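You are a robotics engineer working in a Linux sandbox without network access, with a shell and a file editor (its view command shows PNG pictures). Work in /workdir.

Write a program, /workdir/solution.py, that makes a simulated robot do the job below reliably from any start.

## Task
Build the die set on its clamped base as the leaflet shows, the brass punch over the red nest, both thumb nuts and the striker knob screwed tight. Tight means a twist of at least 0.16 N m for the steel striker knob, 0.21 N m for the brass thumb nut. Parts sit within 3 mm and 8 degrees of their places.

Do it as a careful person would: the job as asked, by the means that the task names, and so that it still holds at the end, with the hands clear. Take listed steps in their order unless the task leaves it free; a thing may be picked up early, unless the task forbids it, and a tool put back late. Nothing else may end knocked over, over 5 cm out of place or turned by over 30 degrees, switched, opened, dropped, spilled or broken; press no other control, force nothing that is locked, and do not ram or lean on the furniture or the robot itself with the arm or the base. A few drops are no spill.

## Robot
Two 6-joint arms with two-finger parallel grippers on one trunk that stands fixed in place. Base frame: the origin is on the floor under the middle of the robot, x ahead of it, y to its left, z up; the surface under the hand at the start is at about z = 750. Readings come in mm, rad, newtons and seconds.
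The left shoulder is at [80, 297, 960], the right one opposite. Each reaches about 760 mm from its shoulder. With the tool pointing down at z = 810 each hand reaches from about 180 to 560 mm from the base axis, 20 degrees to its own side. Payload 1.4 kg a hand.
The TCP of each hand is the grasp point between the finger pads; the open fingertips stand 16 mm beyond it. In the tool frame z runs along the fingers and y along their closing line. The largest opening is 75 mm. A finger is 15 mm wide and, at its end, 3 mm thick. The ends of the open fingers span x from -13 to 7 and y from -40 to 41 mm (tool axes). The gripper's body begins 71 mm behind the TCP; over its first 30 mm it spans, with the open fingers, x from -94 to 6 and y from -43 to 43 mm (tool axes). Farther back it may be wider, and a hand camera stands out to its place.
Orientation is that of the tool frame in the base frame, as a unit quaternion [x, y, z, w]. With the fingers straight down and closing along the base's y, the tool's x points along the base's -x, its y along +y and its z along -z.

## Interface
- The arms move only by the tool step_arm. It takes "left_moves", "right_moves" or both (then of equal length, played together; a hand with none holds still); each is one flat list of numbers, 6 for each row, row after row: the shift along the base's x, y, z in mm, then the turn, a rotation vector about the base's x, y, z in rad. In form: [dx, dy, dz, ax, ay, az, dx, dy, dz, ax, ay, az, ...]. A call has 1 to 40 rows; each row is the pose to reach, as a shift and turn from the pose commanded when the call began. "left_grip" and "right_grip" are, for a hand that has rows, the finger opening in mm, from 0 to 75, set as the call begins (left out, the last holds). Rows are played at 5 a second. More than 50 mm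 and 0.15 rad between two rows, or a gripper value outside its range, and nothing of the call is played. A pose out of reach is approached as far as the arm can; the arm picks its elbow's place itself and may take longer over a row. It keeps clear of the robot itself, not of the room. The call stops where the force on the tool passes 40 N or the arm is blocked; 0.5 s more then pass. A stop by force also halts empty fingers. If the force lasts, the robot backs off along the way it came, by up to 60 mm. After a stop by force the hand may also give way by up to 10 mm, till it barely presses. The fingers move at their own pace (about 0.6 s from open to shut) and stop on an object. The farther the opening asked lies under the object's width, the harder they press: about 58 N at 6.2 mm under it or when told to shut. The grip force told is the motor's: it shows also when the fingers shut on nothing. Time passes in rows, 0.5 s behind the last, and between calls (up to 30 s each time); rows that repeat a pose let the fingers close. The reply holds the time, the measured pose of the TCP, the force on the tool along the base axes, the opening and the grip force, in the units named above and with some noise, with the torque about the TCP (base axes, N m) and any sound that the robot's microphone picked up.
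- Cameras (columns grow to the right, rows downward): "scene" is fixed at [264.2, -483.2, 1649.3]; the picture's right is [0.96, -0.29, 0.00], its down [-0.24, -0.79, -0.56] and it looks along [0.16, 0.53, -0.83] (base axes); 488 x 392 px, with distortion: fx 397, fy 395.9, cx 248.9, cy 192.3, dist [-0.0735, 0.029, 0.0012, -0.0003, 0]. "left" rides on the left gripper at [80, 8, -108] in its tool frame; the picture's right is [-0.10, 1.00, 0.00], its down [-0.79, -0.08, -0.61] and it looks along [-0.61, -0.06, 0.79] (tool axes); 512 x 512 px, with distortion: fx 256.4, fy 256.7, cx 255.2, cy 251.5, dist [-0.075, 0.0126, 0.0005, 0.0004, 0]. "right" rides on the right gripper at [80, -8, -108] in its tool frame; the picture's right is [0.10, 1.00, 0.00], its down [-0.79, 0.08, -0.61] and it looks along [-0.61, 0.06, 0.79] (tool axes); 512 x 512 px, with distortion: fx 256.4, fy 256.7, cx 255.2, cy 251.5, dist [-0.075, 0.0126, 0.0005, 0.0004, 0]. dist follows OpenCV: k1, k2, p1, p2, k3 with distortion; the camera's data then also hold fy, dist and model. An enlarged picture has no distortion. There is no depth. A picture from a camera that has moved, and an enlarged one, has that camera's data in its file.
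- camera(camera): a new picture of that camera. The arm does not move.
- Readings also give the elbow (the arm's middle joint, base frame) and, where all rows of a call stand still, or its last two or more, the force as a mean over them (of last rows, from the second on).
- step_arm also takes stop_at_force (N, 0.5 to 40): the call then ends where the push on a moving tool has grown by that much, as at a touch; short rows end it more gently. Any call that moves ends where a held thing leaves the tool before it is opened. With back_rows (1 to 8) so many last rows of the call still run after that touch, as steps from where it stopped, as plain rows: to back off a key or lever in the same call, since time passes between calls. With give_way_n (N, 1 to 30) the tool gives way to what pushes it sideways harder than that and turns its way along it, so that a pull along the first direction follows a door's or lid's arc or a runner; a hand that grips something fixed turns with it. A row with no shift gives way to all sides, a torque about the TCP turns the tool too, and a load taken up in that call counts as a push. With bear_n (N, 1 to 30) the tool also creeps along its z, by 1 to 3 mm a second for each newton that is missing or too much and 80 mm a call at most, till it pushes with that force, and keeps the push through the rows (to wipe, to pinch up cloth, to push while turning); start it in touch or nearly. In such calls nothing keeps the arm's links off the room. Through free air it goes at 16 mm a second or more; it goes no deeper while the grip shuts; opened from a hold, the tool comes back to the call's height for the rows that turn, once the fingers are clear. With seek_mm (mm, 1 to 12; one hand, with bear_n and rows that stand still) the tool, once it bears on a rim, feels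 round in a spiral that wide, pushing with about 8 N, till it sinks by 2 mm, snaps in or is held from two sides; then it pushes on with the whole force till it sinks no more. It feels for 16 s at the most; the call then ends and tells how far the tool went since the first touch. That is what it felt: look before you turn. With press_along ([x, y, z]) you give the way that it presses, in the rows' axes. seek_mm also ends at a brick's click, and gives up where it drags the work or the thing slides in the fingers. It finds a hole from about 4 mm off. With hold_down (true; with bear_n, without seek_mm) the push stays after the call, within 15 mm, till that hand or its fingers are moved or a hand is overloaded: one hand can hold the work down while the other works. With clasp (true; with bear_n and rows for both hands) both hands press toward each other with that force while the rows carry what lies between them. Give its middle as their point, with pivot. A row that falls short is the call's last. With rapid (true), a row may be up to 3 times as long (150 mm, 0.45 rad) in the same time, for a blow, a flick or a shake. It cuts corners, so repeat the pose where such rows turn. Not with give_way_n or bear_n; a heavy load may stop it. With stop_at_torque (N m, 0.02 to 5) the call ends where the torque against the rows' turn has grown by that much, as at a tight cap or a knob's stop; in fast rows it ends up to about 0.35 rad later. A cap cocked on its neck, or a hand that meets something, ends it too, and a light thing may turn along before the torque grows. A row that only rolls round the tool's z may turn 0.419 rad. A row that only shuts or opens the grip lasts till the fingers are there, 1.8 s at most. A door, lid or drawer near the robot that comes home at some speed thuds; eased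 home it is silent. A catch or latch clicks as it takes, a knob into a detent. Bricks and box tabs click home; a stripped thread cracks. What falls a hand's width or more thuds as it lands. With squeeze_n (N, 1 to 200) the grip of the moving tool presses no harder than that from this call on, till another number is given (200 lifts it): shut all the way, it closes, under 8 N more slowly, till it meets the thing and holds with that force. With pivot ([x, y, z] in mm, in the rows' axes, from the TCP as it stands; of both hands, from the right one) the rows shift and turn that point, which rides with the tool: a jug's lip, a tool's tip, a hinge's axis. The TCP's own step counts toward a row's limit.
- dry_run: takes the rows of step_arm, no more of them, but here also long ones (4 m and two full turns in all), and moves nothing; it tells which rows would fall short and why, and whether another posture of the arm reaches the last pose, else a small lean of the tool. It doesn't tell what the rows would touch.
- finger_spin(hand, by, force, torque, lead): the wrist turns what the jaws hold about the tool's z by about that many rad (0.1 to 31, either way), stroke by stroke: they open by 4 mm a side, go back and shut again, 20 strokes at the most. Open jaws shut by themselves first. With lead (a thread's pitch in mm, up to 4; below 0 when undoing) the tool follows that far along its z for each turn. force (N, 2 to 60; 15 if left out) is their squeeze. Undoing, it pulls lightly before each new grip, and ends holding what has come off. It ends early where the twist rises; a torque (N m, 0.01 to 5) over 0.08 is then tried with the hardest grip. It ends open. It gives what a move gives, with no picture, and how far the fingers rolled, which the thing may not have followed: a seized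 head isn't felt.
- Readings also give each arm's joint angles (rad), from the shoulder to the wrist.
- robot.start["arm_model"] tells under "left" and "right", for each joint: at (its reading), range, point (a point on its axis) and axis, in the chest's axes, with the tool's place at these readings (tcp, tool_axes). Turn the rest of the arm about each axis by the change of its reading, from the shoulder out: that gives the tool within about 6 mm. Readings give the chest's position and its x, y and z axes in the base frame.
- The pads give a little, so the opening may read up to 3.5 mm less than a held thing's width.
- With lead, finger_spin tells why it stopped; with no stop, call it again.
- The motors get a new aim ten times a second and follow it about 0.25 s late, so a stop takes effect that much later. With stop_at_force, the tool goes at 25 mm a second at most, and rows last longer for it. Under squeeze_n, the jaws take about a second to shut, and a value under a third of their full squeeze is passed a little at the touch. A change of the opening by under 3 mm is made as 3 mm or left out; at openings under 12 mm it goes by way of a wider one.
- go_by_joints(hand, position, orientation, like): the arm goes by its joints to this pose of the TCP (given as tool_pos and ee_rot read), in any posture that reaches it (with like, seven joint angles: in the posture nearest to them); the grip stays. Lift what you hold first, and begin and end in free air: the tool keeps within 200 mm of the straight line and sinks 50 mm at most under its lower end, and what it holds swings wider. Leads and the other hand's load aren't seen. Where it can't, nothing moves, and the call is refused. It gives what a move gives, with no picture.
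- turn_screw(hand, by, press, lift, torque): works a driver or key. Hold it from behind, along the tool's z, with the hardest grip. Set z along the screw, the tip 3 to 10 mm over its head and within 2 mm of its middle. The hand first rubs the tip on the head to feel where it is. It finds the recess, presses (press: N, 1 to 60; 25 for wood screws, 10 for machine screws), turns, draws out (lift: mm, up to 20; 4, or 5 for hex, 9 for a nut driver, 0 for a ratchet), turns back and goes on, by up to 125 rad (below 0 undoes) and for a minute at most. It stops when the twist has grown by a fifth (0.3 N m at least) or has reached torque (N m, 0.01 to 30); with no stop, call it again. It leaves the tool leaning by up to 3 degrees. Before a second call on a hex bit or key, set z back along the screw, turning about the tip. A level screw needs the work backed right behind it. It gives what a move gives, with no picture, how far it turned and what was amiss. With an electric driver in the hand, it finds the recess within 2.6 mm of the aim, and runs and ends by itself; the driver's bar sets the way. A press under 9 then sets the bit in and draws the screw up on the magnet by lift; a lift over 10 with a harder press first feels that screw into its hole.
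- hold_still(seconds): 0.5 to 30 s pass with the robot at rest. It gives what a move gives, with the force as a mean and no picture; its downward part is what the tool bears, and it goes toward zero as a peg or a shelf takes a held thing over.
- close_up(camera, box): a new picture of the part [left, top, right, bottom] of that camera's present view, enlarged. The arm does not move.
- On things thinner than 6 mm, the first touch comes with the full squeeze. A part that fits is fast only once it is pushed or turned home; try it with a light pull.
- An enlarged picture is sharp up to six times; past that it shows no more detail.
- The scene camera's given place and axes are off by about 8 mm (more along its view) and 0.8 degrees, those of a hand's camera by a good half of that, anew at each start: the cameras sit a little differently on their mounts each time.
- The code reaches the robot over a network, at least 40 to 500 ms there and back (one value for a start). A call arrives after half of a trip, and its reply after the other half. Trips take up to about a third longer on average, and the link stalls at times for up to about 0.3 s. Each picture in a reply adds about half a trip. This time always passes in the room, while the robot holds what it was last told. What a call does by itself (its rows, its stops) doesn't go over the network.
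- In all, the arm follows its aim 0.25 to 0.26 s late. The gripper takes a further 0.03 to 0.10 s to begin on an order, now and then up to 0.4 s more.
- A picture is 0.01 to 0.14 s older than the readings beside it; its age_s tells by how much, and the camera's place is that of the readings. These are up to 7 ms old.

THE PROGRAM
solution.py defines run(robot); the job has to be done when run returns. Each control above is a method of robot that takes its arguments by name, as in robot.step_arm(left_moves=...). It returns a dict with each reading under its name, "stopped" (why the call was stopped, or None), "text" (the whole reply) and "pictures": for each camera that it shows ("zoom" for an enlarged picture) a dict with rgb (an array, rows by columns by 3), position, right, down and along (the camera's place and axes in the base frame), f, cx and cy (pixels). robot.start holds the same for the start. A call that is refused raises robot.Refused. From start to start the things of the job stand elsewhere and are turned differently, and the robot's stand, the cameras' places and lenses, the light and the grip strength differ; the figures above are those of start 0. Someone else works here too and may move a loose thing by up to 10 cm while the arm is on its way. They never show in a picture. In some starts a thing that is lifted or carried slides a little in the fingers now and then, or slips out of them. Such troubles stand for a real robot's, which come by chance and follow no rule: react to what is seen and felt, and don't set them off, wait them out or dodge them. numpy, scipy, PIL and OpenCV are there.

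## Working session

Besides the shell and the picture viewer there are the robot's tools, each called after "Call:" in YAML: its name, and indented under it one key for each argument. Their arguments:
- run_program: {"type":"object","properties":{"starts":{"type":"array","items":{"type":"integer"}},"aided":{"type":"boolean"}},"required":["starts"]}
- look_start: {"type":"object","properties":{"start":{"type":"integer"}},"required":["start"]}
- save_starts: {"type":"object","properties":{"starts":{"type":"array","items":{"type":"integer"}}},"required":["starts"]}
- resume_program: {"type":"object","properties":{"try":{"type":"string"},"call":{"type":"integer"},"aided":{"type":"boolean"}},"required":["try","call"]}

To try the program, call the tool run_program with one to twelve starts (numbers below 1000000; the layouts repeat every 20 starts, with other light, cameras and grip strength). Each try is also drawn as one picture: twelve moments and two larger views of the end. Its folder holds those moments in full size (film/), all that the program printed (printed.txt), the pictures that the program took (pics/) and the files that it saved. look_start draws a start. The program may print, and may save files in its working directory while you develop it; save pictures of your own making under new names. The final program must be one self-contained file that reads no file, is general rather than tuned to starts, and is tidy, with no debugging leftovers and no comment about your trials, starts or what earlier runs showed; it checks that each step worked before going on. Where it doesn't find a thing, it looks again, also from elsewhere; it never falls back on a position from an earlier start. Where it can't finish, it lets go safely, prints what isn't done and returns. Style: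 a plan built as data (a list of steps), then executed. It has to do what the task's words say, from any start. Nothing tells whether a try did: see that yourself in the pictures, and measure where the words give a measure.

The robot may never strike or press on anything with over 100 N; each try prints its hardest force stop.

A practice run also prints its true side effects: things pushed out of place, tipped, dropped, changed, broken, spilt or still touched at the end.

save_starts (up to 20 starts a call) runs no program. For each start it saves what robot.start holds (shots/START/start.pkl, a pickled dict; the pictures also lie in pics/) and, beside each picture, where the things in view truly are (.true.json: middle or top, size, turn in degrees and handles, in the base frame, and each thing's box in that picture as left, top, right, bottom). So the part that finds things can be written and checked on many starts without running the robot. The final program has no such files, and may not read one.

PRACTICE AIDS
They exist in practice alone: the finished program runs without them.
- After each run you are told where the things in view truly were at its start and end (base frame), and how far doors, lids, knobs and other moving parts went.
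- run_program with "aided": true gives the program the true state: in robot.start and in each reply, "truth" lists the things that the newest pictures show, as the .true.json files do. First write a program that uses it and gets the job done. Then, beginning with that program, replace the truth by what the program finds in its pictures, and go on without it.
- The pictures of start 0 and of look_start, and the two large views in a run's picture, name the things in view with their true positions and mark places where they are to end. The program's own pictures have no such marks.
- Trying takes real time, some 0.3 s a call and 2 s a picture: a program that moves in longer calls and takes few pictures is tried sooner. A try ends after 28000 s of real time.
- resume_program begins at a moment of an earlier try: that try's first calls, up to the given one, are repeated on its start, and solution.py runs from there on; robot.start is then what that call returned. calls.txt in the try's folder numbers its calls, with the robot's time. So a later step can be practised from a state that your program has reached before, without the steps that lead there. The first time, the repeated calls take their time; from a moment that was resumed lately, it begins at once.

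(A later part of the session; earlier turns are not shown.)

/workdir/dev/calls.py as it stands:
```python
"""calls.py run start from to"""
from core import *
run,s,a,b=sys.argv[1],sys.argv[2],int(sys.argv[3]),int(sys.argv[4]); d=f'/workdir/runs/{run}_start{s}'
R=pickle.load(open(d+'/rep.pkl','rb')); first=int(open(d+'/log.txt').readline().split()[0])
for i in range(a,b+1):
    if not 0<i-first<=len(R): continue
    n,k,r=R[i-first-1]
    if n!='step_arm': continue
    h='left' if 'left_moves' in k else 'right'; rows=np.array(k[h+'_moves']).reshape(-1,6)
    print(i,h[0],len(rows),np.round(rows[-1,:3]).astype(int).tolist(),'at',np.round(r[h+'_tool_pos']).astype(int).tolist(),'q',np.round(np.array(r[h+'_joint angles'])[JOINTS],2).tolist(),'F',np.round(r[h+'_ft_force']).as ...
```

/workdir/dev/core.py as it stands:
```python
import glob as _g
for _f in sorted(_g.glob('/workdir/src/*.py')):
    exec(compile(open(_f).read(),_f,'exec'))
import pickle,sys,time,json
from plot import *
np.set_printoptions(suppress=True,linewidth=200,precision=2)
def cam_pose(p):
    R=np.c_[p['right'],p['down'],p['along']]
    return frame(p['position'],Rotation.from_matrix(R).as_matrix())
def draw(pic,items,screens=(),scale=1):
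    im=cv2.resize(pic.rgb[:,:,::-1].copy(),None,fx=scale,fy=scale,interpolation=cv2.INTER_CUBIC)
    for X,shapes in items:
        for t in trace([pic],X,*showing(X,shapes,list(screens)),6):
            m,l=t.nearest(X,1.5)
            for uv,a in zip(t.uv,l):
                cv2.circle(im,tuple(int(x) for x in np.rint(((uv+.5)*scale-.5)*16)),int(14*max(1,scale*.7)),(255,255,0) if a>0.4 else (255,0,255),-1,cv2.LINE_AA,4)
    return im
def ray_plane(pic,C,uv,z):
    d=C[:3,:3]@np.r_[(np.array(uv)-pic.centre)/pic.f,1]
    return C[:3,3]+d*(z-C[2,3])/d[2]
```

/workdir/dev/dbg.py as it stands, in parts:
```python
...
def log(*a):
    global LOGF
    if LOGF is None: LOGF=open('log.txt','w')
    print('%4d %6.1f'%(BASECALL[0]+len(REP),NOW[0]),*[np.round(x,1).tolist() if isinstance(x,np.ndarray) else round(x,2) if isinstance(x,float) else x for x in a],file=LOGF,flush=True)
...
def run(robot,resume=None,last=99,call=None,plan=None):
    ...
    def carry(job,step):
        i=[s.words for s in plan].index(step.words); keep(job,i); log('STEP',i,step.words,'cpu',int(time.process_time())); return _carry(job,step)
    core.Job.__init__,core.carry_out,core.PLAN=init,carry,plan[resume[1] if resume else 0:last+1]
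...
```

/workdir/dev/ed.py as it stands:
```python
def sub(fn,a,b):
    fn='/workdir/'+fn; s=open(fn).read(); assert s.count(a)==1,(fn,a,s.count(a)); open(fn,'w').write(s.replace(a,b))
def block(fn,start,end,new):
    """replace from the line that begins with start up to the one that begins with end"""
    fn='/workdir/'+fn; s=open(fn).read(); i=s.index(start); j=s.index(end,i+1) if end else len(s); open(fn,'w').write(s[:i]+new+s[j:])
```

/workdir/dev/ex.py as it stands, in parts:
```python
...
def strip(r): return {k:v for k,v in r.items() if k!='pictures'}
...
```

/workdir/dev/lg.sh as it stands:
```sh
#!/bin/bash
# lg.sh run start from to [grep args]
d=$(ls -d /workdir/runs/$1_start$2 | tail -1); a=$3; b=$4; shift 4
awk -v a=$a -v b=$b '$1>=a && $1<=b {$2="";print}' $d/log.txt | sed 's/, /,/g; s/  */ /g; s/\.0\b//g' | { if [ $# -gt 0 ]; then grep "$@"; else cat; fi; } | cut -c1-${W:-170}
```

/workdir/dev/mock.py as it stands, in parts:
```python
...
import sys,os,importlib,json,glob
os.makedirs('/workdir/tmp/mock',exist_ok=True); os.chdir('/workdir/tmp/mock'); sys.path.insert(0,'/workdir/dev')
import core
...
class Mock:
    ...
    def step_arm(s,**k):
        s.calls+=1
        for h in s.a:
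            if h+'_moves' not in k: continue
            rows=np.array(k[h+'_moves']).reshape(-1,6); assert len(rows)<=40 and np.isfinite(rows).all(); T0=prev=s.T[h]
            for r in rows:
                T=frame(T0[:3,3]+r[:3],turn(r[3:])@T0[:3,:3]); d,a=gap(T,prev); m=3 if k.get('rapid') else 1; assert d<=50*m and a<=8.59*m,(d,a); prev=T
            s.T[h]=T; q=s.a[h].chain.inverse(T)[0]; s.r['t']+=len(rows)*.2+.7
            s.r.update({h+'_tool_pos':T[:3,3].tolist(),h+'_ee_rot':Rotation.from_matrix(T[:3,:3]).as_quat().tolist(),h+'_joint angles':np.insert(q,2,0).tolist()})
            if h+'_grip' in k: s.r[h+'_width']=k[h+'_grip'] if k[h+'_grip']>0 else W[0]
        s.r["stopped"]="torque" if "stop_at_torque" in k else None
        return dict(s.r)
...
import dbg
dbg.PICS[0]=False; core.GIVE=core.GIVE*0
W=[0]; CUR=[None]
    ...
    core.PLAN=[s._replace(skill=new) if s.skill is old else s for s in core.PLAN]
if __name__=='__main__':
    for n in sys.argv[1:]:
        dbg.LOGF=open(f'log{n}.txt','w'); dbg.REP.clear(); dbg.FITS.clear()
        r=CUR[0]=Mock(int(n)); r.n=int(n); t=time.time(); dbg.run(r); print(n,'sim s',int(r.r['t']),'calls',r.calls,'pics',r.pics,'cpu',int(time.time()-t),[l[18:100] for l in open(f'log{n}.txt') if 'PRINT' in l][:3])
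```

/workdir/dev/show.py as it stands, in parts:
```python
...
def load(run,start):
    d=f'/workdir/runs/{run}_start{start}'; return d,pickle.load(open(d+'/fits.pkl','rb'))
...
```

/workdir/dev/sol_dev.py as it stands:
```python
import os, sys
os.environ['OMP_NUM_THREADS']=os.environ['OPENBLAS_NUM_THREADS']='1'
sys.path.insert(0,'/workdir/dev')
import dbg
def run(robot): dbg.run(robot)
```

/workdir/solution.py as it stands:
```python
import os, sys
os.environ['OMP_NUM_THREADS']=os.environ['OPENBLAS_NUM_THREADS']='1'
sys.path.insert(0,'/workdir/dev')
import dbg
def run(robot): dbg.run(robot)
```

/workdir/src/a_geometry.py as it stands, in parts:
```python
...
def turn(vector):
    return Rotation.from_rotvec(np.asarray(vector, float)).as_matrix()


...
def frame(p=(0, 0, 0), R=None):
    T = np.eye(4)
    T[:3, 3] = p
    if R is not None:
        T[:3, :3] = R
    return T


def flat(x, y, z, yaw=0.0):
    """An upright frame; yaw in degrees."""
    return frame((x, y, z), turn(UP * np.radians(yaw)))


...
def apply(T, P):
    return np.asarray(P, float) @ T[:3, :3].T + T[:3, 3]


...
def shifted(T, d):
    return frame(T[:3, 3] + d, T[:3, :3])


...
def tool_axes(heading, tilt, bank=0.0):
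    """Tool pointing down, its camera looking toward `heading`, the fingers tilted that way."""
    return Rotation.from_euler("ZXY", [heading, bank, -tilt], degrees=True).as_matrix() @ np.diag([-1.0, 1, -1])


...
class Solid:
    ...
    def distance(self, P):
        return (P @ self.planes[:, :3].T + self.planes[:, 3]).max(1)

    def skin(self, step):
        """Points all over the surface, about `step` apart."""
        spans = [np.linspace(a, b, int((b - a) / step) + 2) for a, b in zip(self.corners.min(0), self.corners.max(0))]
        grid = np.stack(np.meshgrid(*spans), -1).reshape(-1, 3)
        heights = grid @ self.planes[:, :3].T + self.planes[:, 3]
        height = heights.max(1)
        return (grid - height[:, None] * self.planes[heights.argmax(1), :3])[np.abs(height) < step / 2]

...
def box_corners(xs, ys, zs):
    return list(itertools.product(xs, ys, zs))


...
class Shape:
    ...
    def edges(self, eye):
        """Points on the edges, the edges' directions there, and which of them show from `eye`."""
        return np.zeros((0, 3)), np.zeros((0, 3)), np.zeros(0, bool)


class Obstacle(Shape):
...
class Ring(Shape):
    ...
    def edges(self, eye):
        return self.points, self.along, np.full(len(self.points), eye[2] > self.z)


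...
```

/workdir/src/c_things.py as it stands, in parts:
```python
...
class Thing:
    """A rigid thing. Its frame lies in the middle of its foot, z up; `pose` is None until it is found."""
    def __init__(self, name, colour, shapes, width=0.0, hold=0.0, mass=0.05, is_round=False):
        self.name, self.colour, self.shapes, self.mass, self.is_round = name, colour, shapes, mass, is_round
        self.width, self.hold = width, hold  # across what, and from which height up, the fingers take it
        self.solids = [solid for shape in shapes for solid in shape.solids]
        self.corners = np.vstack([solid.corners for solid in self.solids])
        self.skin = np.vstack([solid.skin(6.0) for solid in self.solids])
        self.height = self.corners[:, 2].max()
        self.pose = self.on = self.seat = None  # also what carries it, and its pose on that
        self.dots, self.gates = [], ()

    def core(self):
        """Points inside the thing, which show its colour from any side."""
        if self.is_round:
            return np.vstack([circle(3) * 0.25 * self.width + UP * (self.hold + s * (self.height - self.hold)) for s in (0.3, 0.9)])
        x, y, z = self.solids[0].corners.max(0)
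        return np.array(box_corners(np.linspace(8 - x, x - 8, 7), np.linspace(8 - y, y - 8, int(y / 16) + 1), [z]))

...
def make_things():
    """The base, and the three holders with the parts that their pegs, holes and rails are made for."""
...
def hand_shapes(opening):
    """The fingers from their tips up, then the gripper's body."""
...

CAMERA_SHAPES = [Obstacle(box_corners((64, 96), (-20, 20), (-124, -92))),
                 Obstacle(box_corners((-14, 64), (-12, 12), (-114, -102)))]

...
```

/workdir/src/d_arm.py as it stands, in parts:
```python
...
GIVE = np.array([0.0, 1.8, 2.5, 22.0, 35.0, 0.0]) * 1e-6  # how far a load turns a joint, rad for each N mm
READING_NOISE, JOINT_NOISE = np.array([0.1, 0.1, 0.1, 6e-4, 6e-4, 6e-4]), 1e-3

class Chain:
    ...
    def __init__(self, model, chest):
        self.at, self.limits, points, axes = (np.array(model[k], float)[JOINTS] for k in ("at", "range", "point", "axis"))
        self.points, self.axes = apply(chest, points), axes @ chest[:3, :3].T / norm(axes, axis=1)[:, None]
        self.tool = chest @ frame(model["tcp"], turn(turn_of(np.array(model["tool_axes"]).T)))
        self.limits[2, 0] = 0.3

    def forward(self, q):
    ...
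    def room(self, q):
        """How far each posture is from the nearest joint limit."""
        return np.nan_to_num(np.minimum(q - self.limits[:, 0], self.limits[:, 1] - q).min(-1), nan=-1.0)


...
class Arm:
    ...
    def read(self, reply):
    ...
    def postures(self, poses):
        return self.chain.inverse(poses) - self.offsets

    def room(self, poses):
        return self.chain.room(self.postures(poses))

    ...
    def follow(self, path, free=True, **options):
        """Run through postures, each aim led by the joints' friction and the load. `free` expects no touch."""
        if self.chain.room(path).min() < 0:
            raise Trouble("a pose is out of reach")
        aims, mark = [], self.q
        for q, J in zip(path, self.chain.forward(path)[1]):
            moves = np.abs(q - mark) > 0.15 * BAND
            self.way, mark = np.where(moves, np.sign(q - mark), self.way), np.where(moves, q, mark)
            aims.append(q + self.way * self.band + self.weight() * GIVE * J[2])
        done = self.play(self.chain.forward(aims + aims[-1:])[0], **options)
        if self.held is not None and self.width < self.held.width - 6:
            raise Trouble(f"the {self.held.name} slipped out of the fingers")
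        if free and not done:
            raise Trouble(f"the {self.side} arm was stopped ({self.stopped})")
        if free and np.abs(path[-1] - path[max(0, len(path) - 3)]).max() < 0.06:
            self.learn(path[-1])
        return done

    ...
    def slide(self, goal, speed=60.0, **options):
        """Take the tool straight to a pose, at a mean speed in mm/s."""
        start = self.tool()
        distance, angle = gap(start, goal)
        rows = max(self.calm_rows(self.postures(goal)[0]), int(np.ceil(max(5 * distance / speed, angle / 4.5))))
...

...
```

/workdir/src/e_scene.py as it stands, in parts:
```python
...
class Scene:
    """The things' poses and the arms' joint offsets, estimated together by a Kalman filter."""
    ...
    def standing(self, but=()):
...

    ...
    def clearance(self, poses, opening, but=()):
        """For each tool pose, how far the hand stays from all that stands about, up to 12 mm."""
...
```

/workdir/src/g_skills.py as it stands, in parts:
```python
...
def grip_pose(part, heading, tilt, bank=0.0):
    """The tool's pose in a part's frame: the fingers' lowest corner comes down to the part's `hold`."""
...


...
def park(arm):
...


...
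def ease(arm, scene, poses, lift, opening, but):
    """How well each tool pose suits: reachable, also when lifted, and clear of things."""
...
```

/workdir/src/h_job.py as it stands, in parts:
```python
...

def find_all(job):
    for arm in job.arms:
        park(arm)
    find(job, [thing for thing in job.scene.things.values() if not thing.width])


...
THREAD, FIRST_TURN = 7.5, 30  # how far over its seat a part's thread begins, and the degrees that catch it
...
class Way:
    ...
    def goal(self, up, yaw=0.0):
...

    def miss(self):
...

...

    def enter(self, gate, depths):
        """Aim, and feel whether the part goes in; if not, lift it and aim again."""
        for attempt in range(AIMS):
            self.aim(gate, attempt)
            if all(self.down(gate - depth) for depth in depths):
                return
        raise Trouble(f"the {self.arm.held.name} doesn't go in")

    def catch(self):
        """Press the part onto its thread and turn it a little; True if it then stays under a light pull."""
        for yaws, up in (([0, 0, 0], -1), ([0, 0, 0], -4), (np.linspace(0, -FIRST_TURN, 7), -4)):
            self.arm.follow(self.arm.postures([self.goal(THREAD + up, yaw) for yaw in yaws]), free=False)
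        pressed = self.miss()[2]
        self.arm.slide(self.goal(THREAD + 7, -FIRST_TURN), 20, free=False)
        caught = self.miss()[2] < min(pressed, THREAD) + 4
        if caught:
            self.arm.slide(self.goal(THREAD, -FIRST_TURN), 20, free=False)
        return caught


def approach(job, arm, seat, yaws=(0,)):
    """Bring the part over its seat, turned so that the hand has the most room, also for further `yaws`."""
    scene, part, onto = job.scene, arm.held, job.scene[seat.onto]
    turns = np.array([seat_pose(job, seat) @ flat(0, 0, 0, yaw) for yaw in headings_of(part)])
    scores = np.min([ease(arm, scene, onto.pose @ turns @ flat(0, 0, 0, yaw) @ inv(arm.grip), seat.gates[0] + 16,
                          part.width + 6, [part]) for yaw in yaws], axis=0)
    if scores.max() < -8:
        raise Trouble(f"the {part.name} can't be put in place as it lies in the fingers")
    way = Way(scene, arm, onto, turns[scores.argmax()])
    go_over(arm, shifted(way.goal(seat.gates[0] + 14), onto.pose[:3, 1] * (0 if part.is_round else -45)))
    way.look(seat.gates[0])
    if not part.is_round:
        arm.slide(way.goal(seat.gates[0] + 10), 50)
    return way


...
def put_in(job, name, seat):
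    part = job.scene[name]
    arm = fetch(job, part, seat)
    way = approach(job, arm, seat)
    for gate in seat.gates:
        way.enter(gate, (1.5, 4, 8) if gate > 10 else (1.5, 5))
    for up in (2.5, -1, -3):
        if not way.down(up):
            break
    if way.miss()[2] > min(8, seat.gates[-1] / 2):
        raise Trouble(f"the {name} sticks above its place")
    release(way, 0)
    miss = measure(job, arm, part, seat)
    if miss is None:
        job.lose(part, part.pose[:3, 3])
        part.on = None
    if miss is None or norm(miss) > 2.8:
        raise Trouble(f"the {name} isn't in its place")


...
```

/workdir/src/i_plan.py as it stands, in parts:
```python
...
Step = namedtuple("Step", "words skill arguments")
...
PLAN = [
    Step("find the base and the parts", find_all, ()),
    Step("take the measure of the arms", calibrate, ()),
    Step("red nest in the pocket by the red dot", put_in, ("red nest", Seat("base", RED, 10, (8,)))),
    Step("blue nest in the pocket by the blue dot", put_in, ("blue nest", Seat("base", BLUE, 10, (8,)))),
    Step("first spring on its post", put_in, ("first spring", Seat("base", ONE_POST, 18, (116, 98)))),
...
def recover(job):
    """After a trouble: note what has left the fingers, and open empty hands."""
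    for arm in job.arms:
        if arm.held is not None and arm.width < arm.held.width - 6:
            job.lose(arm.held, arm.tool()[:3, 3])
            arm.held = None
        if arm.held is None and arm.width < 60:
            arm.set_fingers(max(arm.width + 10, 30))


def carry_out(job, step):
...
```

```bash
cd /workdir/dev; python3 - <<'E'
from ed import *
sub('src/d_arm.py',"        self.limits[2, 0] = 0.3\n","        self.limits[2, 0] = STRAIGHTEST_ELBOW\n")
sub('src/d_arm.py',"READING_NOISE, JOINT_NOISE =","STRAIGHTEST_ELBOW = 0.5  # rad; stretched farther, the arm swings\nREADING_NOISE, JOINT_NOISE =")
sub('src/d_arm.py',"if self.chain.room(path).min() < 0:","if self.chain.room(path).min() < min(0, self.chain.room(self.q)) - 0.05:")
sub('src/c_things.py',"""CAMERA_SHAPES = [Obstacle(box_corners((64, 96), (-20, 20), (-124, -92))),
""","""CAMERA_SHAPES = [Obstacle(apply(frame((80, 0, -108), turn((0, -0.66, 0))), box_corners((-16, 16), (-25, 25), (-30, 2)))),
""")
sub('src/c_things.py',"self.dots, self.gates = [], ()","self.dots = []")
sub('src/h_job.py',"    def enter(self, gate, depths):","    def enter(self, gate):")
sub('src/h_job.py',"for depth in depths):","for depth in (1.5, 4, 8)):")
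sub('src/h_job.py',"way.enter(gate, (1.5, 4, 8) if gate > 10 else (1.5, 5))","way.enter(gate)")
block('src/h_job.py',"        pressed = self.miss()[2]\n","        return caught\n","""        pressed = self.miss()[2]
        self.arm.slide(self.goal(pressed + 8.5, -FIRST_TURN), 20, free=False)
        caught = self.miss()[2] < pressed + 4
        if caught:
            self.arm.slide(self.goal(pressed + 1.5, -FIRST_TURN), 20, free=False)
""")
block('src/h_job.py',"    scores = np.min([ease(arm, scene, onto.pose @ turns","    if scores.max() < -8:","""    poses = [onto.pose @ turns @ flat(0, 0, 0, yaw) @ inv(arm.grip) for yaw in yaws]
    scores = np.min([ease(arm, scene, each, seat.gates[0] + 16, part.width + 6, [part]) for each in poses], axis=0)
    scores -= 8 * np.nan_to_num(np.abs(arm.postures(poses[0]) - arm.postures(poses[-1]))[:, :5].max(1))
""")
E
python3 - <<'E'
import sys; sys.path.insert(0,'/workdir/dev')
from core import *
print(CAMERA_SHAPES[0].solids[0].corners)
E
python3 - <<'E'
import sys; sys.path.insert(0,'/workdir/dev')
from ed import *
sub('dev/mock.py',"            s.T[h]=T; q=","""                J=dbg.JOB[0]
                if J and J.scene.standing():
                    A=J.arms[h=='right']; near=[t for t in J.scene.standing() if t.width and norm(apply(t.pose,UP*(t.hold+t.height)/2)-T[:3,3])<45]
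                    c=J.scene.clearance([T],s.r[h+'_width'],near)[0]
                    if A.held is not None and len(rows)>8:
                        P=np.vstack([apply(t.pose,t.skin) for t in J.scene.standing()]); P=apply(inv(T@A.grip),P)
                        c2=min(x.distance(P).min() for x in A.held.solids)
                        if c2<3 and norm(rows[-1,:2])>6: dbg.log('HELD NEAR',float(c2),T[:3,3])
                    if c<2: dbg.log('NEAR',float(c),T[:3,3])
            s.T[h]=T; q=""")
sub('dev/mock.py',"if 'PRINT' in l][:3])","if 'PRINT' in l][:3],[l[12:60] for l in open(f'log{n}.txt') if 'NEAR' in l][:4])")
E
cd /workdir/dev; export OMP_NUM_THREADS=1 OPENBLAS_NUM_THREADS=1; (python3 mock.py 0 1 2 3 4 5 6 7 8 9 > ../tmp/m1.txt 2>&1 & python3 mock.py 10 11 12 13 14 15 16 17 18 19 > ../tmp/m2.txt 2>&1; wait); cat ../tmp/m1.txt ../tmp/m2.txt | cut -c1-330
```

```text
[[  85.75  -25.   -141.51]
 [  66.13  -25.   -116.23]
 [  85.75   25.   -141.51]
 [  66.13   25.   -116.23]
 [ 111.03  -25.   -121.89]
 [  91.41  -25.    -96.61]
 [ 111.03   25.   -121.89]
 [  91.41   25.    -96.61]]
0 sim s 994 calls 448 pics 175 cpu 29 ['The die set is built.\n'] ['NEAR 1.66 [484.6, -3.8, 781.6]\n', 'NEAR 1.66 [484.6, -3.8, 781.6]\n', 'NEAR 1.17 [484.6, -3.8, 780.6]\n', 'NEAR 1.17 [484.6, -3.8, 780.6]\n']
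1 sim s 1031 calls 454 pics 179 cpu 31 ['The die set is built.\n'] ['NEAR 1.3 [478.6, -4.8, 779.7]\n', 'NEAR 1.26 [479.2, -4.5, 779.5]\n', 'NEAR 1.26 [479.2, -4.5, 779.5]\n', 'NEAR 1.26 [479.2, -4.5, 779.5]\n']
2 sim s 1013 calls 458 pics 179 cpu 29 ['The die set is built.\n'] ['NEAR 1.72 [484.5, -4.1, 782.1]\n', 'NEAR 1.34 [484.5, -4.2, 781.6]\n', 'NEAR 1.34 [484.5, -4.2, 781.6]\n', 'NEAR 1.88 [484.8, -4.3, 782.4]\n']
3 sim s 1068 calls 493 pics 189 cpu 30 ['The die set is built.\n'] ['NEAR 1.65 [484.6, -3.7, 781.6]\n', 'NEAR 1.65 [484.6, -3.7, 781.6]\n', 'NEAR 1.2 [484.6, -3.7, 780.6]\n', 'NEAR 1.2 [484.6, -3.7, 780.6]\n']
4 sim s 960 calls 417 pics 169 cpu 30 ['The die set is built.\n'] ['NEAR 1.99 [479.6, -3.9, 781.5]\n', 'NEAR 1.99 [479.6, -3.9, 781.5]\n', 'NEAR 0.97 [478.8, -4.4, 779.5]\n', 'NEAR 0.89 [479.3, -4.1, 779.3]\n']
5 sim s 1004 calls 441 pics 173 cpu 30 ['The die set is built.\n'] ['NEAR 2.0 [479.6, -4.0, 781.5]\n', 'NEAR 2.0 [479.6, -4.0, 781.5]\n', 'NEAR 0.98 [478.8, -4.5, 779.5]\n', 'NEAR 0.9 [479.4, -4.2, 779.3]\n']
6 sim s 1018 calls 474 pics 180 cpu 36 ['green plate on the posts: the green plate sticks above its place\n', 'The die set is built.\n'] ['NEAR 1.71 [484.5, -4.1, 782.1]\n', 'NEAR 1.33 [484.5, -4.2, 781.6]\n', 'NEAR 1.33 [484.5, -4.2, 781.6]\n', 'NEAR 1.87 [484.8, -4.3, 782.4]\n']
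7 sim s 255 calls 107 pics 50 cpu 5 ['blue nest in the pocket by the blue dot: the blue nest sticks above its place\n', 'blue nest in the pocket by the blue dot: the blue nest sticks above its place\n', 'blue nest in the pocket by the blue dot: the blue nest sticks above its place\n'] []
8 sim s 978 calls 434 pics 173 cpu 26 ['The die set is built.\n'] ['NEAR 1.0 [478.8, -4.5, 779.5]\n', 'NEAR 0.92 [479.4, -4.1, 779.4]\n', 'NEAR 0.92 [479.4, -4.1, 779.4]\n', 'NEAR 0.92 [479.4, -4.1, 779.4]\n']
9 sim s 995 calls 452 pics 180 cpu 26 ['The die set is built.\n'] []
10 sim s 985 calls 429 pics 169 cpu 30 ['The die set is built.\n'] ['NEAR 1.94 [479.6, -4.0, 781.5]\n', 'NEAR 1.94 [479.6, -4.0, 781.5]\n', 'NEAR 0.92 [478.8, -4.4, 779.5]\n', 'NEAR 0.84 [479.4, -4.1, 779.3]\n']
11 sim s 1043 calls 464 pics 176 cpu 32 ['The die set is built.\n'] ['NEAR 1.9 [479.6, -3.9, 781.4]\n', 'NEAR 1.9 [479.6, -3.9, 781.4]\n', 'NEAR 0.88 [478.8, -4.4, 779.4]\n', 'NEAR 0.8 [479.3, -4.1, 779.2]\n']
12 sim s 964 calls 422 pics 169 cpu 31 ['The die set is built.\n'] ['NEAR 1.2 [478.6, -4.8, 779.6]\n', 'NEAR 1.15 [479.2, -4.5, 779.4]\n', 'NEAR 1.15 [479.2, -4.5, 779.4]\n', 'NEAR 1.15 [479.2, -4.5, 779.4]\n']
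13 sim s 940 calls 421 pics 169 cpu 28 ['The die set is built.\n'] ['NEAR 1.06 [477.8, 80.7, 818.7]\n']
14 sim s 1085 calls 501 pics 193 cpu 31 ['The die set is built.\n'] ['NEAR 1.7 [484.6, -3.8, 781.8]\n', 'NEAR 1.7 [484.6, -3.8, 781.8]\n', 'NEAR 1.16 [484.6, -3.8, 780.8]\n', 'NEAR 1.16 [484.6, -3.8, 780.8]\n']
15 sim s 1033 calls 469 pics 181 cpu 27 ['green plate on the posts: the green plate sticks above its place\n', 'The die set is built.\n'] ['NEAR 0.66 [479.2, -102.9, 778.5]\n', 'NEAR 0.83 [479.5, -103.1, 778.6]\n', 'NEAR 0.83 [479.5, -103.1, 778.6]\n', 'NEAR 0.83 [479.5, -103.1, 778.6]\n']
16 sim s 1015 calls 444 pics 173 cpu 28 ['The die set is built.\n'] ['NEAR 1.09 [478.6, -4.7, 779.5]\n', 'NEAR 1.03 [479.2, -4.4, 779.3]\n', 'NEAR 1.03 [479.2, -4.4, 779.3]\n', 'NEAR 1.03 [479.2, -4.4, 779.3]\n']
17 sim s 1048 calls 462 pics 173 cpu 29 ['green plate on the posts: the green plate sticks above its place\n', 'green plate on the posts: the green plate sticks above its place\n', 'The die set is built.\n'] ['NEAR 1.42 [478.7, -4.8, 779.8]\n', 'NEAR 1.37 [479.3, -4.5, 779.6]\n', 'NEAR 1.37 [479.3, -4.5, 779.6]\n', 'NEAR 1.37 [4
18 sim s 996 calls 456 pics 179 cpu 26 ['The die set is built.\n'] ['NEAR 1.61 [484.5, -4.1, 781.9]\n', 'NEAR 1.23 [484.5, -4.2, 781.4]\n', 'NEAR 1.23 [484.5, -4.2, 781.4]\n', 'NEAR 1.76 [484.8, -4.2, 782.2]\n']
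19 sim s 981 calls 435 pics 175 cpu 25 ['The die set is built.\n'] ['NEAR 1.78 [479.6, -4.0, 781.2]\n', 'NEAR 1.78 [479.6, -4.0, 781.2]\n', 'NEAR 0.76 [478.8, -4.5, 779.2]\n', 'NEAR 0.69 [479.4, -4.2, 779.0]\n']
```

```bash
cd /workdir/dev; python3 - <<'E'
from ed import *
sub('dev/mock.py',"core.GIVE=core.GIVE*0","core.GIVE=core.GIVE*0; core.BAND=core.BAND*.01")
sub('dev/mock.py',",[l[12:60] for l in open(f'log{n}.txt') if 'NEAR' in l][:4])",",summary(n))")
sub('dev/mock.py',"if __name__=='__main__':","""def summary(n):
    near={}; tilts=[]
    for l in open(f'log{n}.txt'):
        w=l.split()
        if len(w)<3: continue
        if w[2]=='STEP': st=int(w[3])
        if 'NEAR' in w: k=(st,w[2][0]); near[k]=min(near.get(k,9),float(w[w.index('NEAR')+1]))
        if w[2]=='approach': tilts.append(w[6])
    return ' '.join(tilts),{k:v for k,v in near.items() if v<1.5}
if __name__=='__main__':""")
sub('dev/mock.py',"print(n,'sim s',int(r.r['t']),'calls',r.calls,'pics',r.pics,'cpu',int(time.time()-t),","print(n,int(r.r['t']),r.calls,")
E
cat > /workdir/dev/mockall.sh <<'E'
cd /workdir/dev; export OMP_NUM_THREADS=1 OPENBLAS_NUM_THREADS=1; (python3 mock.py 0 1 2 3 4 5 6 7 8 9 > ../tmp/m1.txt 2>&1 & python3 mock.py 10 11 12 13 14 15 16 17 18 19 > ../tmp/m2.txt 2>&1; wait); cat ../tmp/m1.txt ../tmp/m2.txt | sed "s/The die set is built.../OK/" | cut -c1-220
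E
bash mockall.sh
```

```text
0 893 388 ['OK'] ('49 39 25 35 19 30 29 44 30 21 20 30 40', {})
1 934 390 ['OK'] ('49 40 24 34 19 29 29 35 24 29 19 29 44', {})
2 900 387 ['OK'] ('49 39 24 35 19 30 29 34 25 29 20 30 25', {})
3 897 388 ['OK'] ('49 39 25 35 19 30 29 44 39 29 19 30 50', {(16, 'N'): 1.09})
4 916 389 ['OK'] ('49 40 24 34 19 29 29 44 29 29 19 29 35', {})
5 927 391 ['OK'] ('49 40 24 34 19 30 29 44 34 29 19 30 44', {})
6 872 383 ['OK'] ('49 39 25 35 19 30 29 25 39 29 20 30 34', {})
7 879 386 ['OK'] ('49 39 25 35 20 30 29 35 24 29 20 30 44', {})
8 906 388 ['OK'] ('49 40 24 35 20 30 29 44 34 34 19 30 44', {})
9 882 384 ['OK'] ('49 40 24 35 20 30 29 25 29 29 20 30 25', {})
10 928 390 ['OK'] ('49 40 24 34 19 30 29 44 39 29 19 30 44', {})
11 940 391 ['OK'] ('49 40 24 34 19 30 29 34 49 29 19 30 44', {})
12 916 391 ['OK'] ('49 40 24 34 19 30 29 30 34 42 19 29 39', {})
13 896 388 ['OK'] ('49 40 24 34 19 30 29 40 29 29 19 30 40', {})
14 899 385 ['OK'] ('49 39 25 35 19 30 29 44 29 30 19 29 39', {})
15 908 389 ['OK'] ('49 39 30 44 25 39 19 34 39 19 24 44 35', {})
16 934 391 ['OK'] ('49 40 24 34 19 30 29 39 39 29 19 30 44', {})
17 931 389 ['OK'] ('49 40 24 34 19 29 29 39 29 25 19 29 40', {})
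18 878 386 ['OK'] ('49 39 25 35 19 30 29 49 34 29 20 30 39', {})
19 910 391 ['OK'] ('49 40 24 34 19 30 29 29 24 29 20 30 54', {})
```

```bash
cd /workdir/dev; python3 - <<'E'
from ed import *
sub('src/i_plan.py',"""    for arm in job.arms:
        park(arm)
    print(""","""    carry_out(job, Step("hands clear", clear_hands, ()))
    print(""")
sub('src/h_job.py',"""def find_all(job):
    for arm in job.arms:
        park(arm)
""","""def clear_hands(job):
    for arm in job.arms:
        park(arm)


def find_all(job):
    clear_hands(job)
""")
sub('src/i_plan.py',"if arm.held is None and arm.width < 60:","if arm.held is None and arm.command[2, 3] < SAFE + 20 and arm.width < 60:")
sub('dev/dbg.py',"i=[s.words for s in plan].index(step.words);","i=([s.words for s in plan]+[step.words]).index(step.words);")
E
cat > /workdir/dev/build.py <<'E'
import glob
parts=[open(f).read().strip('\n') for f in sorted(glob.glob('/workdir/src/*.py'))]
open('/workdir/solution.py','w').write('\n\n\n'.join(parts)+'\n')
E
cat > /tmp/head.txt <<'E'
"""Builds the die set on its clamped base.

The hand cameras find each thing by fitting its edges. A Kalman filter keeps the things' poses
together with the arms' joint offsets. The job is the list PLAN at the end of the file.
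"""
E
cat /tmp/head.txt ../src/a_geometry.py > /tmp/a.py && cp /tmp/a.py ../src/a_geometry.py; python3 build.py; wc ../solution.py; python3 -m pyflakes ../solution.py; cp ../solution.py ../dev/safe1.py
```

```text
 1545  9389 72956 ../solution.py
python3.13: No module named pyflakes
```

Call:
run_program:
  starts: [103,119]
  aided: false

```text
start 103: the program ran to its end; ended at 1681 s after 734 calls; force stops 0; side effects: none; picture: runs/023_start103/film.png
truly, at the start (base frame, mm): silver punch plate middle [356.0, -241.0, 772.0], turned -58.0 degrees; green backing plate middle [428.0, -195.0, 771.0], turned -58.0 degrees; red nest middle [438.0, 165.0, 771.0], turned -62.0 degrees; yellow die spring middle [495.0, 323.0, 789.0], turned -62.0 degrees; bronze bush middle [547.0, 220.0, 774.0], turned -62.0 degrees; brass punch middle [665.0, -65.0, 775.0], turned -66.0 degrees; blue nest middle [386.0, 264.0, 771.0], turned -62.0 degrees; yellow die spring middle [522.0, 272.0, 789.0], turned -62.0 degrees; bronze bush middle [494.0, 192.0, 774.0], turned -62.0 degrees; black punch middle [621.0, 36.0, 775.0], turned -66.0 degrees; steel striker knob middle [643.0, -15.0, 789.0], turned -66.0 degrees; brass thumb nut middle [440.0, 294.0, 766.0], turned -62.0 degrees; brass thumb nut middle [467.0, 243.0, 766.0], turned -62.0 degrees; plate rest middle [394.0, -217.0, 758.0], turned -58.0 degrees; steel weight middle [460.0, 490.0, 759.0], turned -90.0 degrees; steel weight middle [460.0, 546.0, 759.0], turned -90.0 degrees
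truly, at the end (base frame, mm): silver punch plate middle [484.0, 10.0, 842.0], turned 90.0 degrees; green backing plate middle [484.0, 9.0, 863.0], turned 90.0 degrees; red nest middle [484.0, 33.0, 772.0], turned 41.0 degrees; yellow die spring middle [484.0, 74.0, 798.0], turned -44.0 degrees; bronze bush middle [484.0, -54.0, 843.0], turned -40.0 degrees; brass punch middle [484.0, 33.0, 839.0], turned -100.0 degrees; blue nest middle [484.0, -13.0, 772.0], turned -82.0 degrees; yellow die spring middle [484.0, -54.0, 798.0], turned -49.0 degrees; bronze bush middle [484.0, 74.0, 843.0], turned -31.0 degrees; black punch middle [484.0, -13.0, 839.0], turned -109.0 degrees; steel striker knob middle [484.0, 9.0, 874.0], turned -89.0 degrees; brass thumb nut middle [484.0, -54.0, 876.0], turned -6.0 degrees; brass thumb nut middle [484.0, 74.0, 876.0], turned 37.0 degrees; plate rest middle [394.0, -217.0, 758.0], turned -58.0 degrees; steel weight middle [460.0, 434.0, 759.0], turned -90.0 degrees; wooden peg board middle [465.0, 242.0, 763.0], turned -62.0 degrees
The die set is built.

start 119: the program ran to its end; ended at 1859 s after 782 calls; force stops 0; side effects: none; picture: runs/023_start119/film.png
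truly, at the start (base frame, mm): silver punch plate middle [556.0, -225.0, 772.0], turned -92.0 degrees; green backing plate middle [641.0, -228.0, 771.0], turned -92.0 degrees; red nest middle [446.0, 194.0, 771.0], turned -95.0 degrees; yellow die spring middle [579.0, 297.0, 789.0], turned -95.0 degrees; bronze bush middle [568.0, 182.0, 774.0], turned -95.0 degrees; brass punch middle [570.0, -18.0, 775.0], turned -85.0 degrees; blue nest middle [455.0, 305.0, 771.0], turned -95.0 degrees; yellow die spring middle [574.0, 239.0, 789.0], turned -95.0 degrees; bronze bush middle [508.0, 187.0, 774.0], turned -95.0 degrees; black punch middle [561.0, 92.0, 775.0], turned -85.0 degrees; steel striker knob middle [566.0, 37.0, 789.0], turned -85.0 degrees; brass thumb nut middle [517.0, 302.0, 766.0], turned -95.0 degrees; brass thumb nut middle [513.0, 244.0, 766.0], turned -95.0 degrees; plate rest middle [601.0, -226.0, 758.0], turned -92.0 degrees; steel weight middle [460.0, 490.0, 759.0], turned -90.0 degrees; steel weight middle [460.0, 546.0, 759.0], turned -90.0 degrees
truly, at the end (base frame, mm): silver punch plate middle [485.0, 9.0, 842.0], turned -90.0 degrees; green backing plate middle [484.0, 10.0, 863.0], turned -90.0 degrees; red nest middle [484.0, 33.0, 772.0], turned 19.0 degrees; yellow die spring middle [484.0, 74.0, 798.0], turned -105.0 degrees; bronze bush middle [484.0, -54.0, 843.0], turned -80.0 degrees; brass punch middle [485.0, 32.0, 839.0], turned -20.0 degrees; blue nest middle [484.0, -13.0, 772.0], turned 110.0 degrees; yellow die spring middle [484.0, -54.0, 798.0], turned -61.0 degrees; bronze bush middle [484.0, 74.0, 843.0], turned -79.0 degrees; black punch middle [484.0, -14.0, 839.0], turned -121.0 degrees; steel striker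 knob middle [484.0, 10.0, 874.0], turned 21.0 degrees; brass thumb nut middle [484.0, -54.0, 876.0], turned 145.0 degrees; brass thumb nut middle [484.0, 74.0, 876.0], turned -4.0 degrees; steel weight middle [460.0, 434.0, 759.0], turned -90.0 degrees; steel weight middle [460.0, 490.0, 759.0], turned -90.0 degrees; wooden peg board middle [511.0, 245.0, 763.0], turned -95.0 degrees
brass punch over the red nest: the punch block isn't where it was
The die set is built.
```

View /workdir/runs/023_start119/film.png

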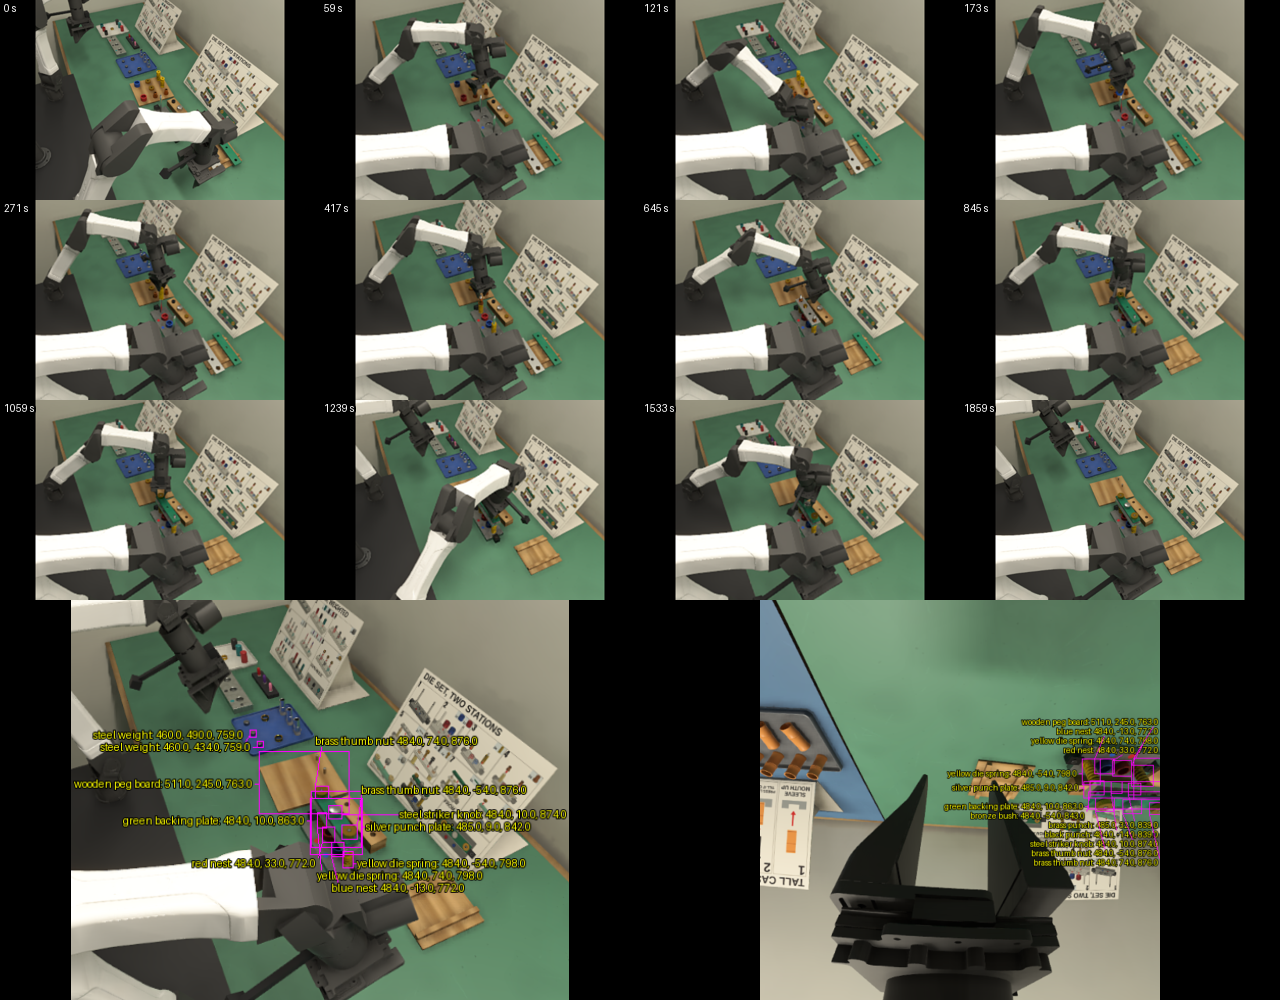

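```bash
cd /workdir/dev; cp sol_dev.py ../solution.py; cat > t33.py <<'E'
from core import *
class R: start=pickle.load(open('/workdir/shots/0/start.pkl','rb'))
L,Rr=Arm(R,'left'),Arm(R,'right'); print(L.chain.limits.T)
things={t.name:t for t in make_things()}
def hand_thing(w): return Thing('hand','grey',hand_shapes(w)+CAMERA_SHAPES)
def loose_grip(z,psi,phi):
    Rm=tool_axes(psi,phi); return frame(UP*z-Rm@PAD,Rm)
for name,z,w in (('first nut',10,30),('red nest',12,32),('first bush',18,18),('first bush',4,24),('brass punch',33,19),('brass punch',14,12),('knob',15,28),('first spring',25,22)):
    part=things[name]; S=Scene([L],[hand_thing(w)]); H=S['hand']; H.skin=np.vstack([s.skin(2.5) for s in H.solids[:4]]+[s.skin(6) for s in H.solids[4:]]); out=[]
    for phi in (60,90,120,140,180,220,240,270,300):
        H.pose=frame((0,0,2000))@loose_grip(z,0,phi); best=(-99,)
        for tilt in (20,35,45):
            psis=np.arange(0,360,15); G=np.array([frame((0,0,2000))@grip_pose(part,p,tilt) for p in psis])
            sol=[s.solids[0] for s in hand_shapes(part.width+10)+CAMERA_SHAPES]
            for p,T in zip(psis,G):
                c=min(min(s.distance(apply(inv(shifted(T,UP*u))@H.pose,H.skin)).min() for s in sol) for u in (0,12))
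                best=max(best,(round(c,1),int(p),tilt))
        out.append(f'{phi}:{best[0]:.0f}/{best[1]}/{best[2]}')
    print(name,z,' '.join(out))
E
python3 t33.py
```

```text
[[-2.58 -1.54  0.5  -1.54  0.03 -2.06]
 [ 3.02  2.06  3.05  1.54  3.11  2.06]]
first nut 10 60:-5/180/45 90:-0/180/45 120:2/270/20 140:5/270/20 180:8/270/35 220:8/270/45 240:6/270/20 270:4/270/20 300:-1/0/45
red nest 12 60:-4/180/45 90:-0/180/45 120:5/270/20 140:8/270/20 180:11/270/35 220:10/270/35 240:9/270/35 270:7/270/20 300:0/270/20
first bush 18 60:-4/180/45 90:-0/180/45 120:0/180/45 140:0/180/45 180:3/270/45 220:3/270/45 240:1/270/35 270:-0/0/45 300:-1/0/45
first bush 4 60:-3/180/45 90:0/180/45 120:6/270/35 140:9/270/45 180:10/270/45 220:9/270/45 240:9/270/45 270:8/270/45 300:1/0/35
brass punch 33 60:-5/180/45 90:-0/180/45 120:0/180/45 140:1/270/20 180:4/270/45 220:4/270/45 240:2/270/35 270:-0/270/20 300:-1/0/45
brass punch 14 60:-3/180/45 90:5/180/45 120:9/180/20 140:10/270/45 180:10/270/45 220:10/270/45 240:10/270/45 270:8/270/45 300:5/0/45
knob 15 60:-4/180/45 90:-0/180/45 120:2/270/20 140:5/270/20 180:8/270/35 220:8/270/35 240:6/270/20 270:4/270/20 300:-1/0/45
first spring 25 60:-2/180/45 90:6/180/45 120:10/180/20 140:14/270/45 180:15/270/45 220:13/255/45 240:13/270/45 270:13/270/45 300:6/0/45
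```

```bash
cd /workdir/dev; cat > t34.py <<'E'
from core import *
class R: start=pickle.load(open('/workdir/shots/0/start.pkl','rb'))
L,Rr=Arm(R,'left'),Arm(R,'right')
things={t.name:t for t in make_things()}
def loose_grip(z,psi,phi):
    Rm=tool_axes(psi,phi); return frame(UP*z-Rm@PAD,Rm)
part=things['first nut']
Q=Rotation.random(1500,random_state=0).as_matrix()
for place in ((400,0,950),(480,0,1000),(350,0,900)):
  P=np.array([frame(place,q) for q in Q])
  for phi in (130,180,220,250,270):
    out=[]
    for g,r in ((L,Rr),(Rr,L)):
        t0=time.time(); Tg=P@loose_grip(10,0,phi); s=1 if g is L else -1
        ok=Tg[:,1,2]*s<-.3; rg=np.full(len(P),-1.); rg[ok]=g.room(Tg[ok]); best=(-9,)
        for psi in (90,270):
          for tilt in (20,35):
            Tr=P@grip_pose(part,psi,tilt); ok=(rg>.1)&(Tr[:,1,2]*s>.3)
            if ok.any():
                m=np.minimum(rg[ok],r.room(Tr[ok])); k=m.argmax(); best=max(best,(round(m[k],2),psi,tilt,int((m>.15).sum()),Tg[ok][k][:3,2].round(1).tolist(),Tr[ok][k][:3,2].round(1).tolist()))
        out.append(str(best).replace('np.float64','').replace(' ',''))
    print(place,phi,*out)
E
python3 t34.py
```

```text
(400, 0, 950) 130 ((0.78),90,35,37,[0.3,-0.9,-0.4],[0.4,0.8,-0.4]) ((0.65),270,35,30,[0.3,0.9,-0.4],[0.4,-0.9,-0.2])
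(400, 0, 950) 180 ((0.42),90,35,10,[0.4,-0.9,-0.1],[0.1,1.0,-0.3]) ((0.45),270,35,11,[0.3,0.9,-0.1],[0.1,-0.9,-0.3])
(400, 0, 950) 220 ((0.36),90,35,2,[0.7,-0.6,-0.3],[-0.3,0.8,-0.4]) ((0.45),90,20,3,[-0.3,0.8,-0.5],[0.7,-0.7,-0.2])
(400, 0, 950) 250 ((0.49),270,20,2,[-0.3,-0.8,-0.6],[0.8,0.4,-0.4]) ((0.42),90,20,5,[0.1,0.8,-0.6],[0.8,-0.6,-0.1])
(400, 0, 950) 270 ((0.57),270,20,6,[-0.1,-0.6,-0.8],[0.8,0.4,-0.4]) ((0.34),90,20,4,[0.3,0.5,-0.8],[0.8,-0.6,-0.1])
(480, 0, 1000) 130 ((0.79),90,35,28,[0.4,-0.9,-0.1],[0.6,0.8,-0.2]) ((0.76),270,35,19,[0.3,0.9,-0.4],[0.4,-0.9,-0.2])
(480, 0, 1000) 180 ((0.41),90,35,10,[0.2,-1.0,0.1],[0.0,0.8,-0.6]) ((0.51),270,35,14,[0.4,0.9,-0.0],[0.0,-0.9,-0.5])
(480, 0, 1000) 220 ((0.45),270,20,2,[-0.1,-0.8,-0.5],[0.7,0.7,-0.0]) ((0.21),90,35,2,[-0.2,0.9,-0.2],[0.9,-0.5,0.0])
(480, 0, 1000) 250 ((0.41),270,20,3,[0.1,-0.5,-0.8],[0.7,0.7,-0.0]) ((0.52),90,20,4,[0.1,0.8,-0.6],[0.8,-0.6,-0.1])
(480, 0, 1000) 270 ((0.23),270,20,1,[0.5,-0.4,-0.8],[0.7,0.7,0.1]) ((0.42),90,35,3,[0.3,0.5,-0.8],[0.9,-0.5,0.0])
(350, 0, 900) 130 ((0.6),90,35,32,[0.1,-1.0,-0.3],[0.2,0.7,-0.6]) ((0.57),270,35,32,[0.3,0.9,-0.4],[-0.2,-0.8,-0.6])
(350, 0, 900) 180 ((0.26),90,35,4,[0.2,-1.0,-0.1],[-0.3,0.8,-0.4]) ((0.22),270,35,5,[0.6,0.8,-0.2],[-0.5,-0.8,-0.4])
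(350, 0, 900) 220 ((0.3),90,35,2,[0.7,-0.6,-0.3],[-0.3,0.8,-0.4]) ((0.31),270,20,2,[-0.5,0.8,-0.4],[0.2,-1.0,-0.2])
(350, 0, 900) 250 ((0.39),270,20,5,[-0.3,-0.8,-0.6],[0.8,0.4,-0.4]) ((0.31),270,20,7,[-0.4,0.5,-0.8],[0.2,-1.0,-0.2])
(350, 0, 900) 270 ((0.44),90,20,6,[-0.4,-0.6,-0.7],[0.6,0.4,-0.7]) ((0.5),270,35,7,[-0.3,0.5,-0.8],[0.7,-0.5,-0.5])
```

```bash
cd /workdir/dev; python3 calls.py 022 70 562 572; W=200 ./lg.sh 022 70 560 590 | cut -c1-200 | head -30; python3 show.py 022 70 500 r$(python3 - <<'E'
import pickle
F=pickle.load(open('/workdir/runs/022_start70/fits.pkl','rb'))
k=[f['pics'][0][0] for f in F if f['name']=='peg board'][-1]
print(k,'r%d'%(k+4),'r%d'%(k+5))
E
)
```

```text
563 l 8 [0, -1, -52] at [481, 310, 797] q [0.02, 0.66, 1.68, 0.69, 1.95, 1.43] F [0, 0, 2] w 44.5 
565 l 6 [0, -1, -16] at [480, 310, 780] q [0.03, 0.69, 1.7, 0.64, 1.95, 1.43] F [-1, 0, 3] w 44.5 
566 l 1 [0, 0, 0] at [480, 310, 780] q [0.02, 0.7, 1.7, 0.64, 1.95, 1.42] F [-7, 1, 2] w 29.0 
567 l 9 [-1, 1, 39] at [480, 311, 814] q [0.02, 0.63, 1.66, 0.75, 1.95, 1.42] F [2, 0, -3] w 29.0 
569 l 11 [-2, 0, 102] at [479, 310, 914] q [0.03, 0.51, 1.44, 1.09, 1.95, 1.42] F [1, 1, -2] w 0.0 stopped in row 9 (
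570 l 1 [0, 0, 0] at [478, 310, 913] q [0.03, 0.51, 1.44, 1.09, 1.95, 1.42] F [0, 0, 0] w 30.1 
571 r 1 [0, 0, 0] at [300, -354, 1000] q [-0.25, -0.25, 1.96, 1.09, 1.45, -0.28] F [0, 0, 0] w 51.5 
572 l 5 [-1, 0, 6] at [479, 310, 917] q [0.03, 0.51, 1.42, 1.11, 1.95, 1.42] F [-1, 0, -3] w 30.1 
561 fit#155 l peg board share 0.91 n 156 moved [-0.1,0.4,-1.4] [-0,0.2,-0.2] r [153]
562 fit#156 l second nut share 0.87 n 76 moved [0.8,-0.3,1.1] [-0,0,-0] r [154]
564 fit#157 l second nut share 0.88 n 85 moved [1.6,0.3,0] [0,-0.1,-0.1] r [155]
568 fit#158 l held second nut share 0.87 n 67 moved [0.1,-0.1,-0.2] [0.2,0.2,-0] r [156]
568 picked 29 off [-0.1,0.2,-1.9] [0.3,-0.3,-0.2]
569 !! step_arm stopped in row 9 (left hand): the held thing left the tool; the comman ['heard: thud']
569 PRINT second thumb nut on its post: the second nut slipped out of the fingers
570 TRUTH brass thumb nut [418,329,766] -102 180
575 fit#159 l second nut share 0.68 n 38 moved [-3,-3.7,2.4] [0.1,-0.1,-0] r [158]
575 grip second nut left head 79 tilt 25 bank 0
578 fit#160 l second nut share 0.64 n 56 moved [-0.3,-0.2,2.1] [0,-0,-0.1] r [159]
580 fit#161 l second nut share 0.58 n 42 moved [-0.7,-0,0.2] [-0.1,0,0] r [160]
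584 fit#162 l held second nut share 0.54 n 42 moved [-0.3,-1.8,0.1] [-0.8,0.1,0] r [161]
584 fit#163 l held second nut share 0.55 n 43 moved [-0.4,-2.2,0.4] [-1,0.2,0] r [161]
584 fit#164 l held second nut share 0.55 n 42 moved [-0.4,-2.3,0.4] [-0.9,0.2,0] r [161]
584 picked 29 off [0.1,0.1,1.5] [0.4,0.8,-0.3]
589 fit#165 l held second nut share 0.57 n 44 moved [-0.2,-1.5,0.9] [0.4,-0.1,-0] r [162,163]
589 fit#166 l held second nut share 0.58 n 44 moved [-0.5,-2.1,1.4] [0.7,-0.1,-0] r [162,163]
589 fit#167 l held second nut share 0.58 n 44 moved [-0.3,-1.6,1] [0.5,-0.1,-0] r [162,163]
589 fit#168 l base share 0.7 n 421 moved [3.6,-2.7,-1.3] [-0.3,-0.4,0] r [162,163]
589 look miss [-0.6,3.9,32.3] lean 0.9 w 29
589 approach head -38 tilt 26 bank 0
```

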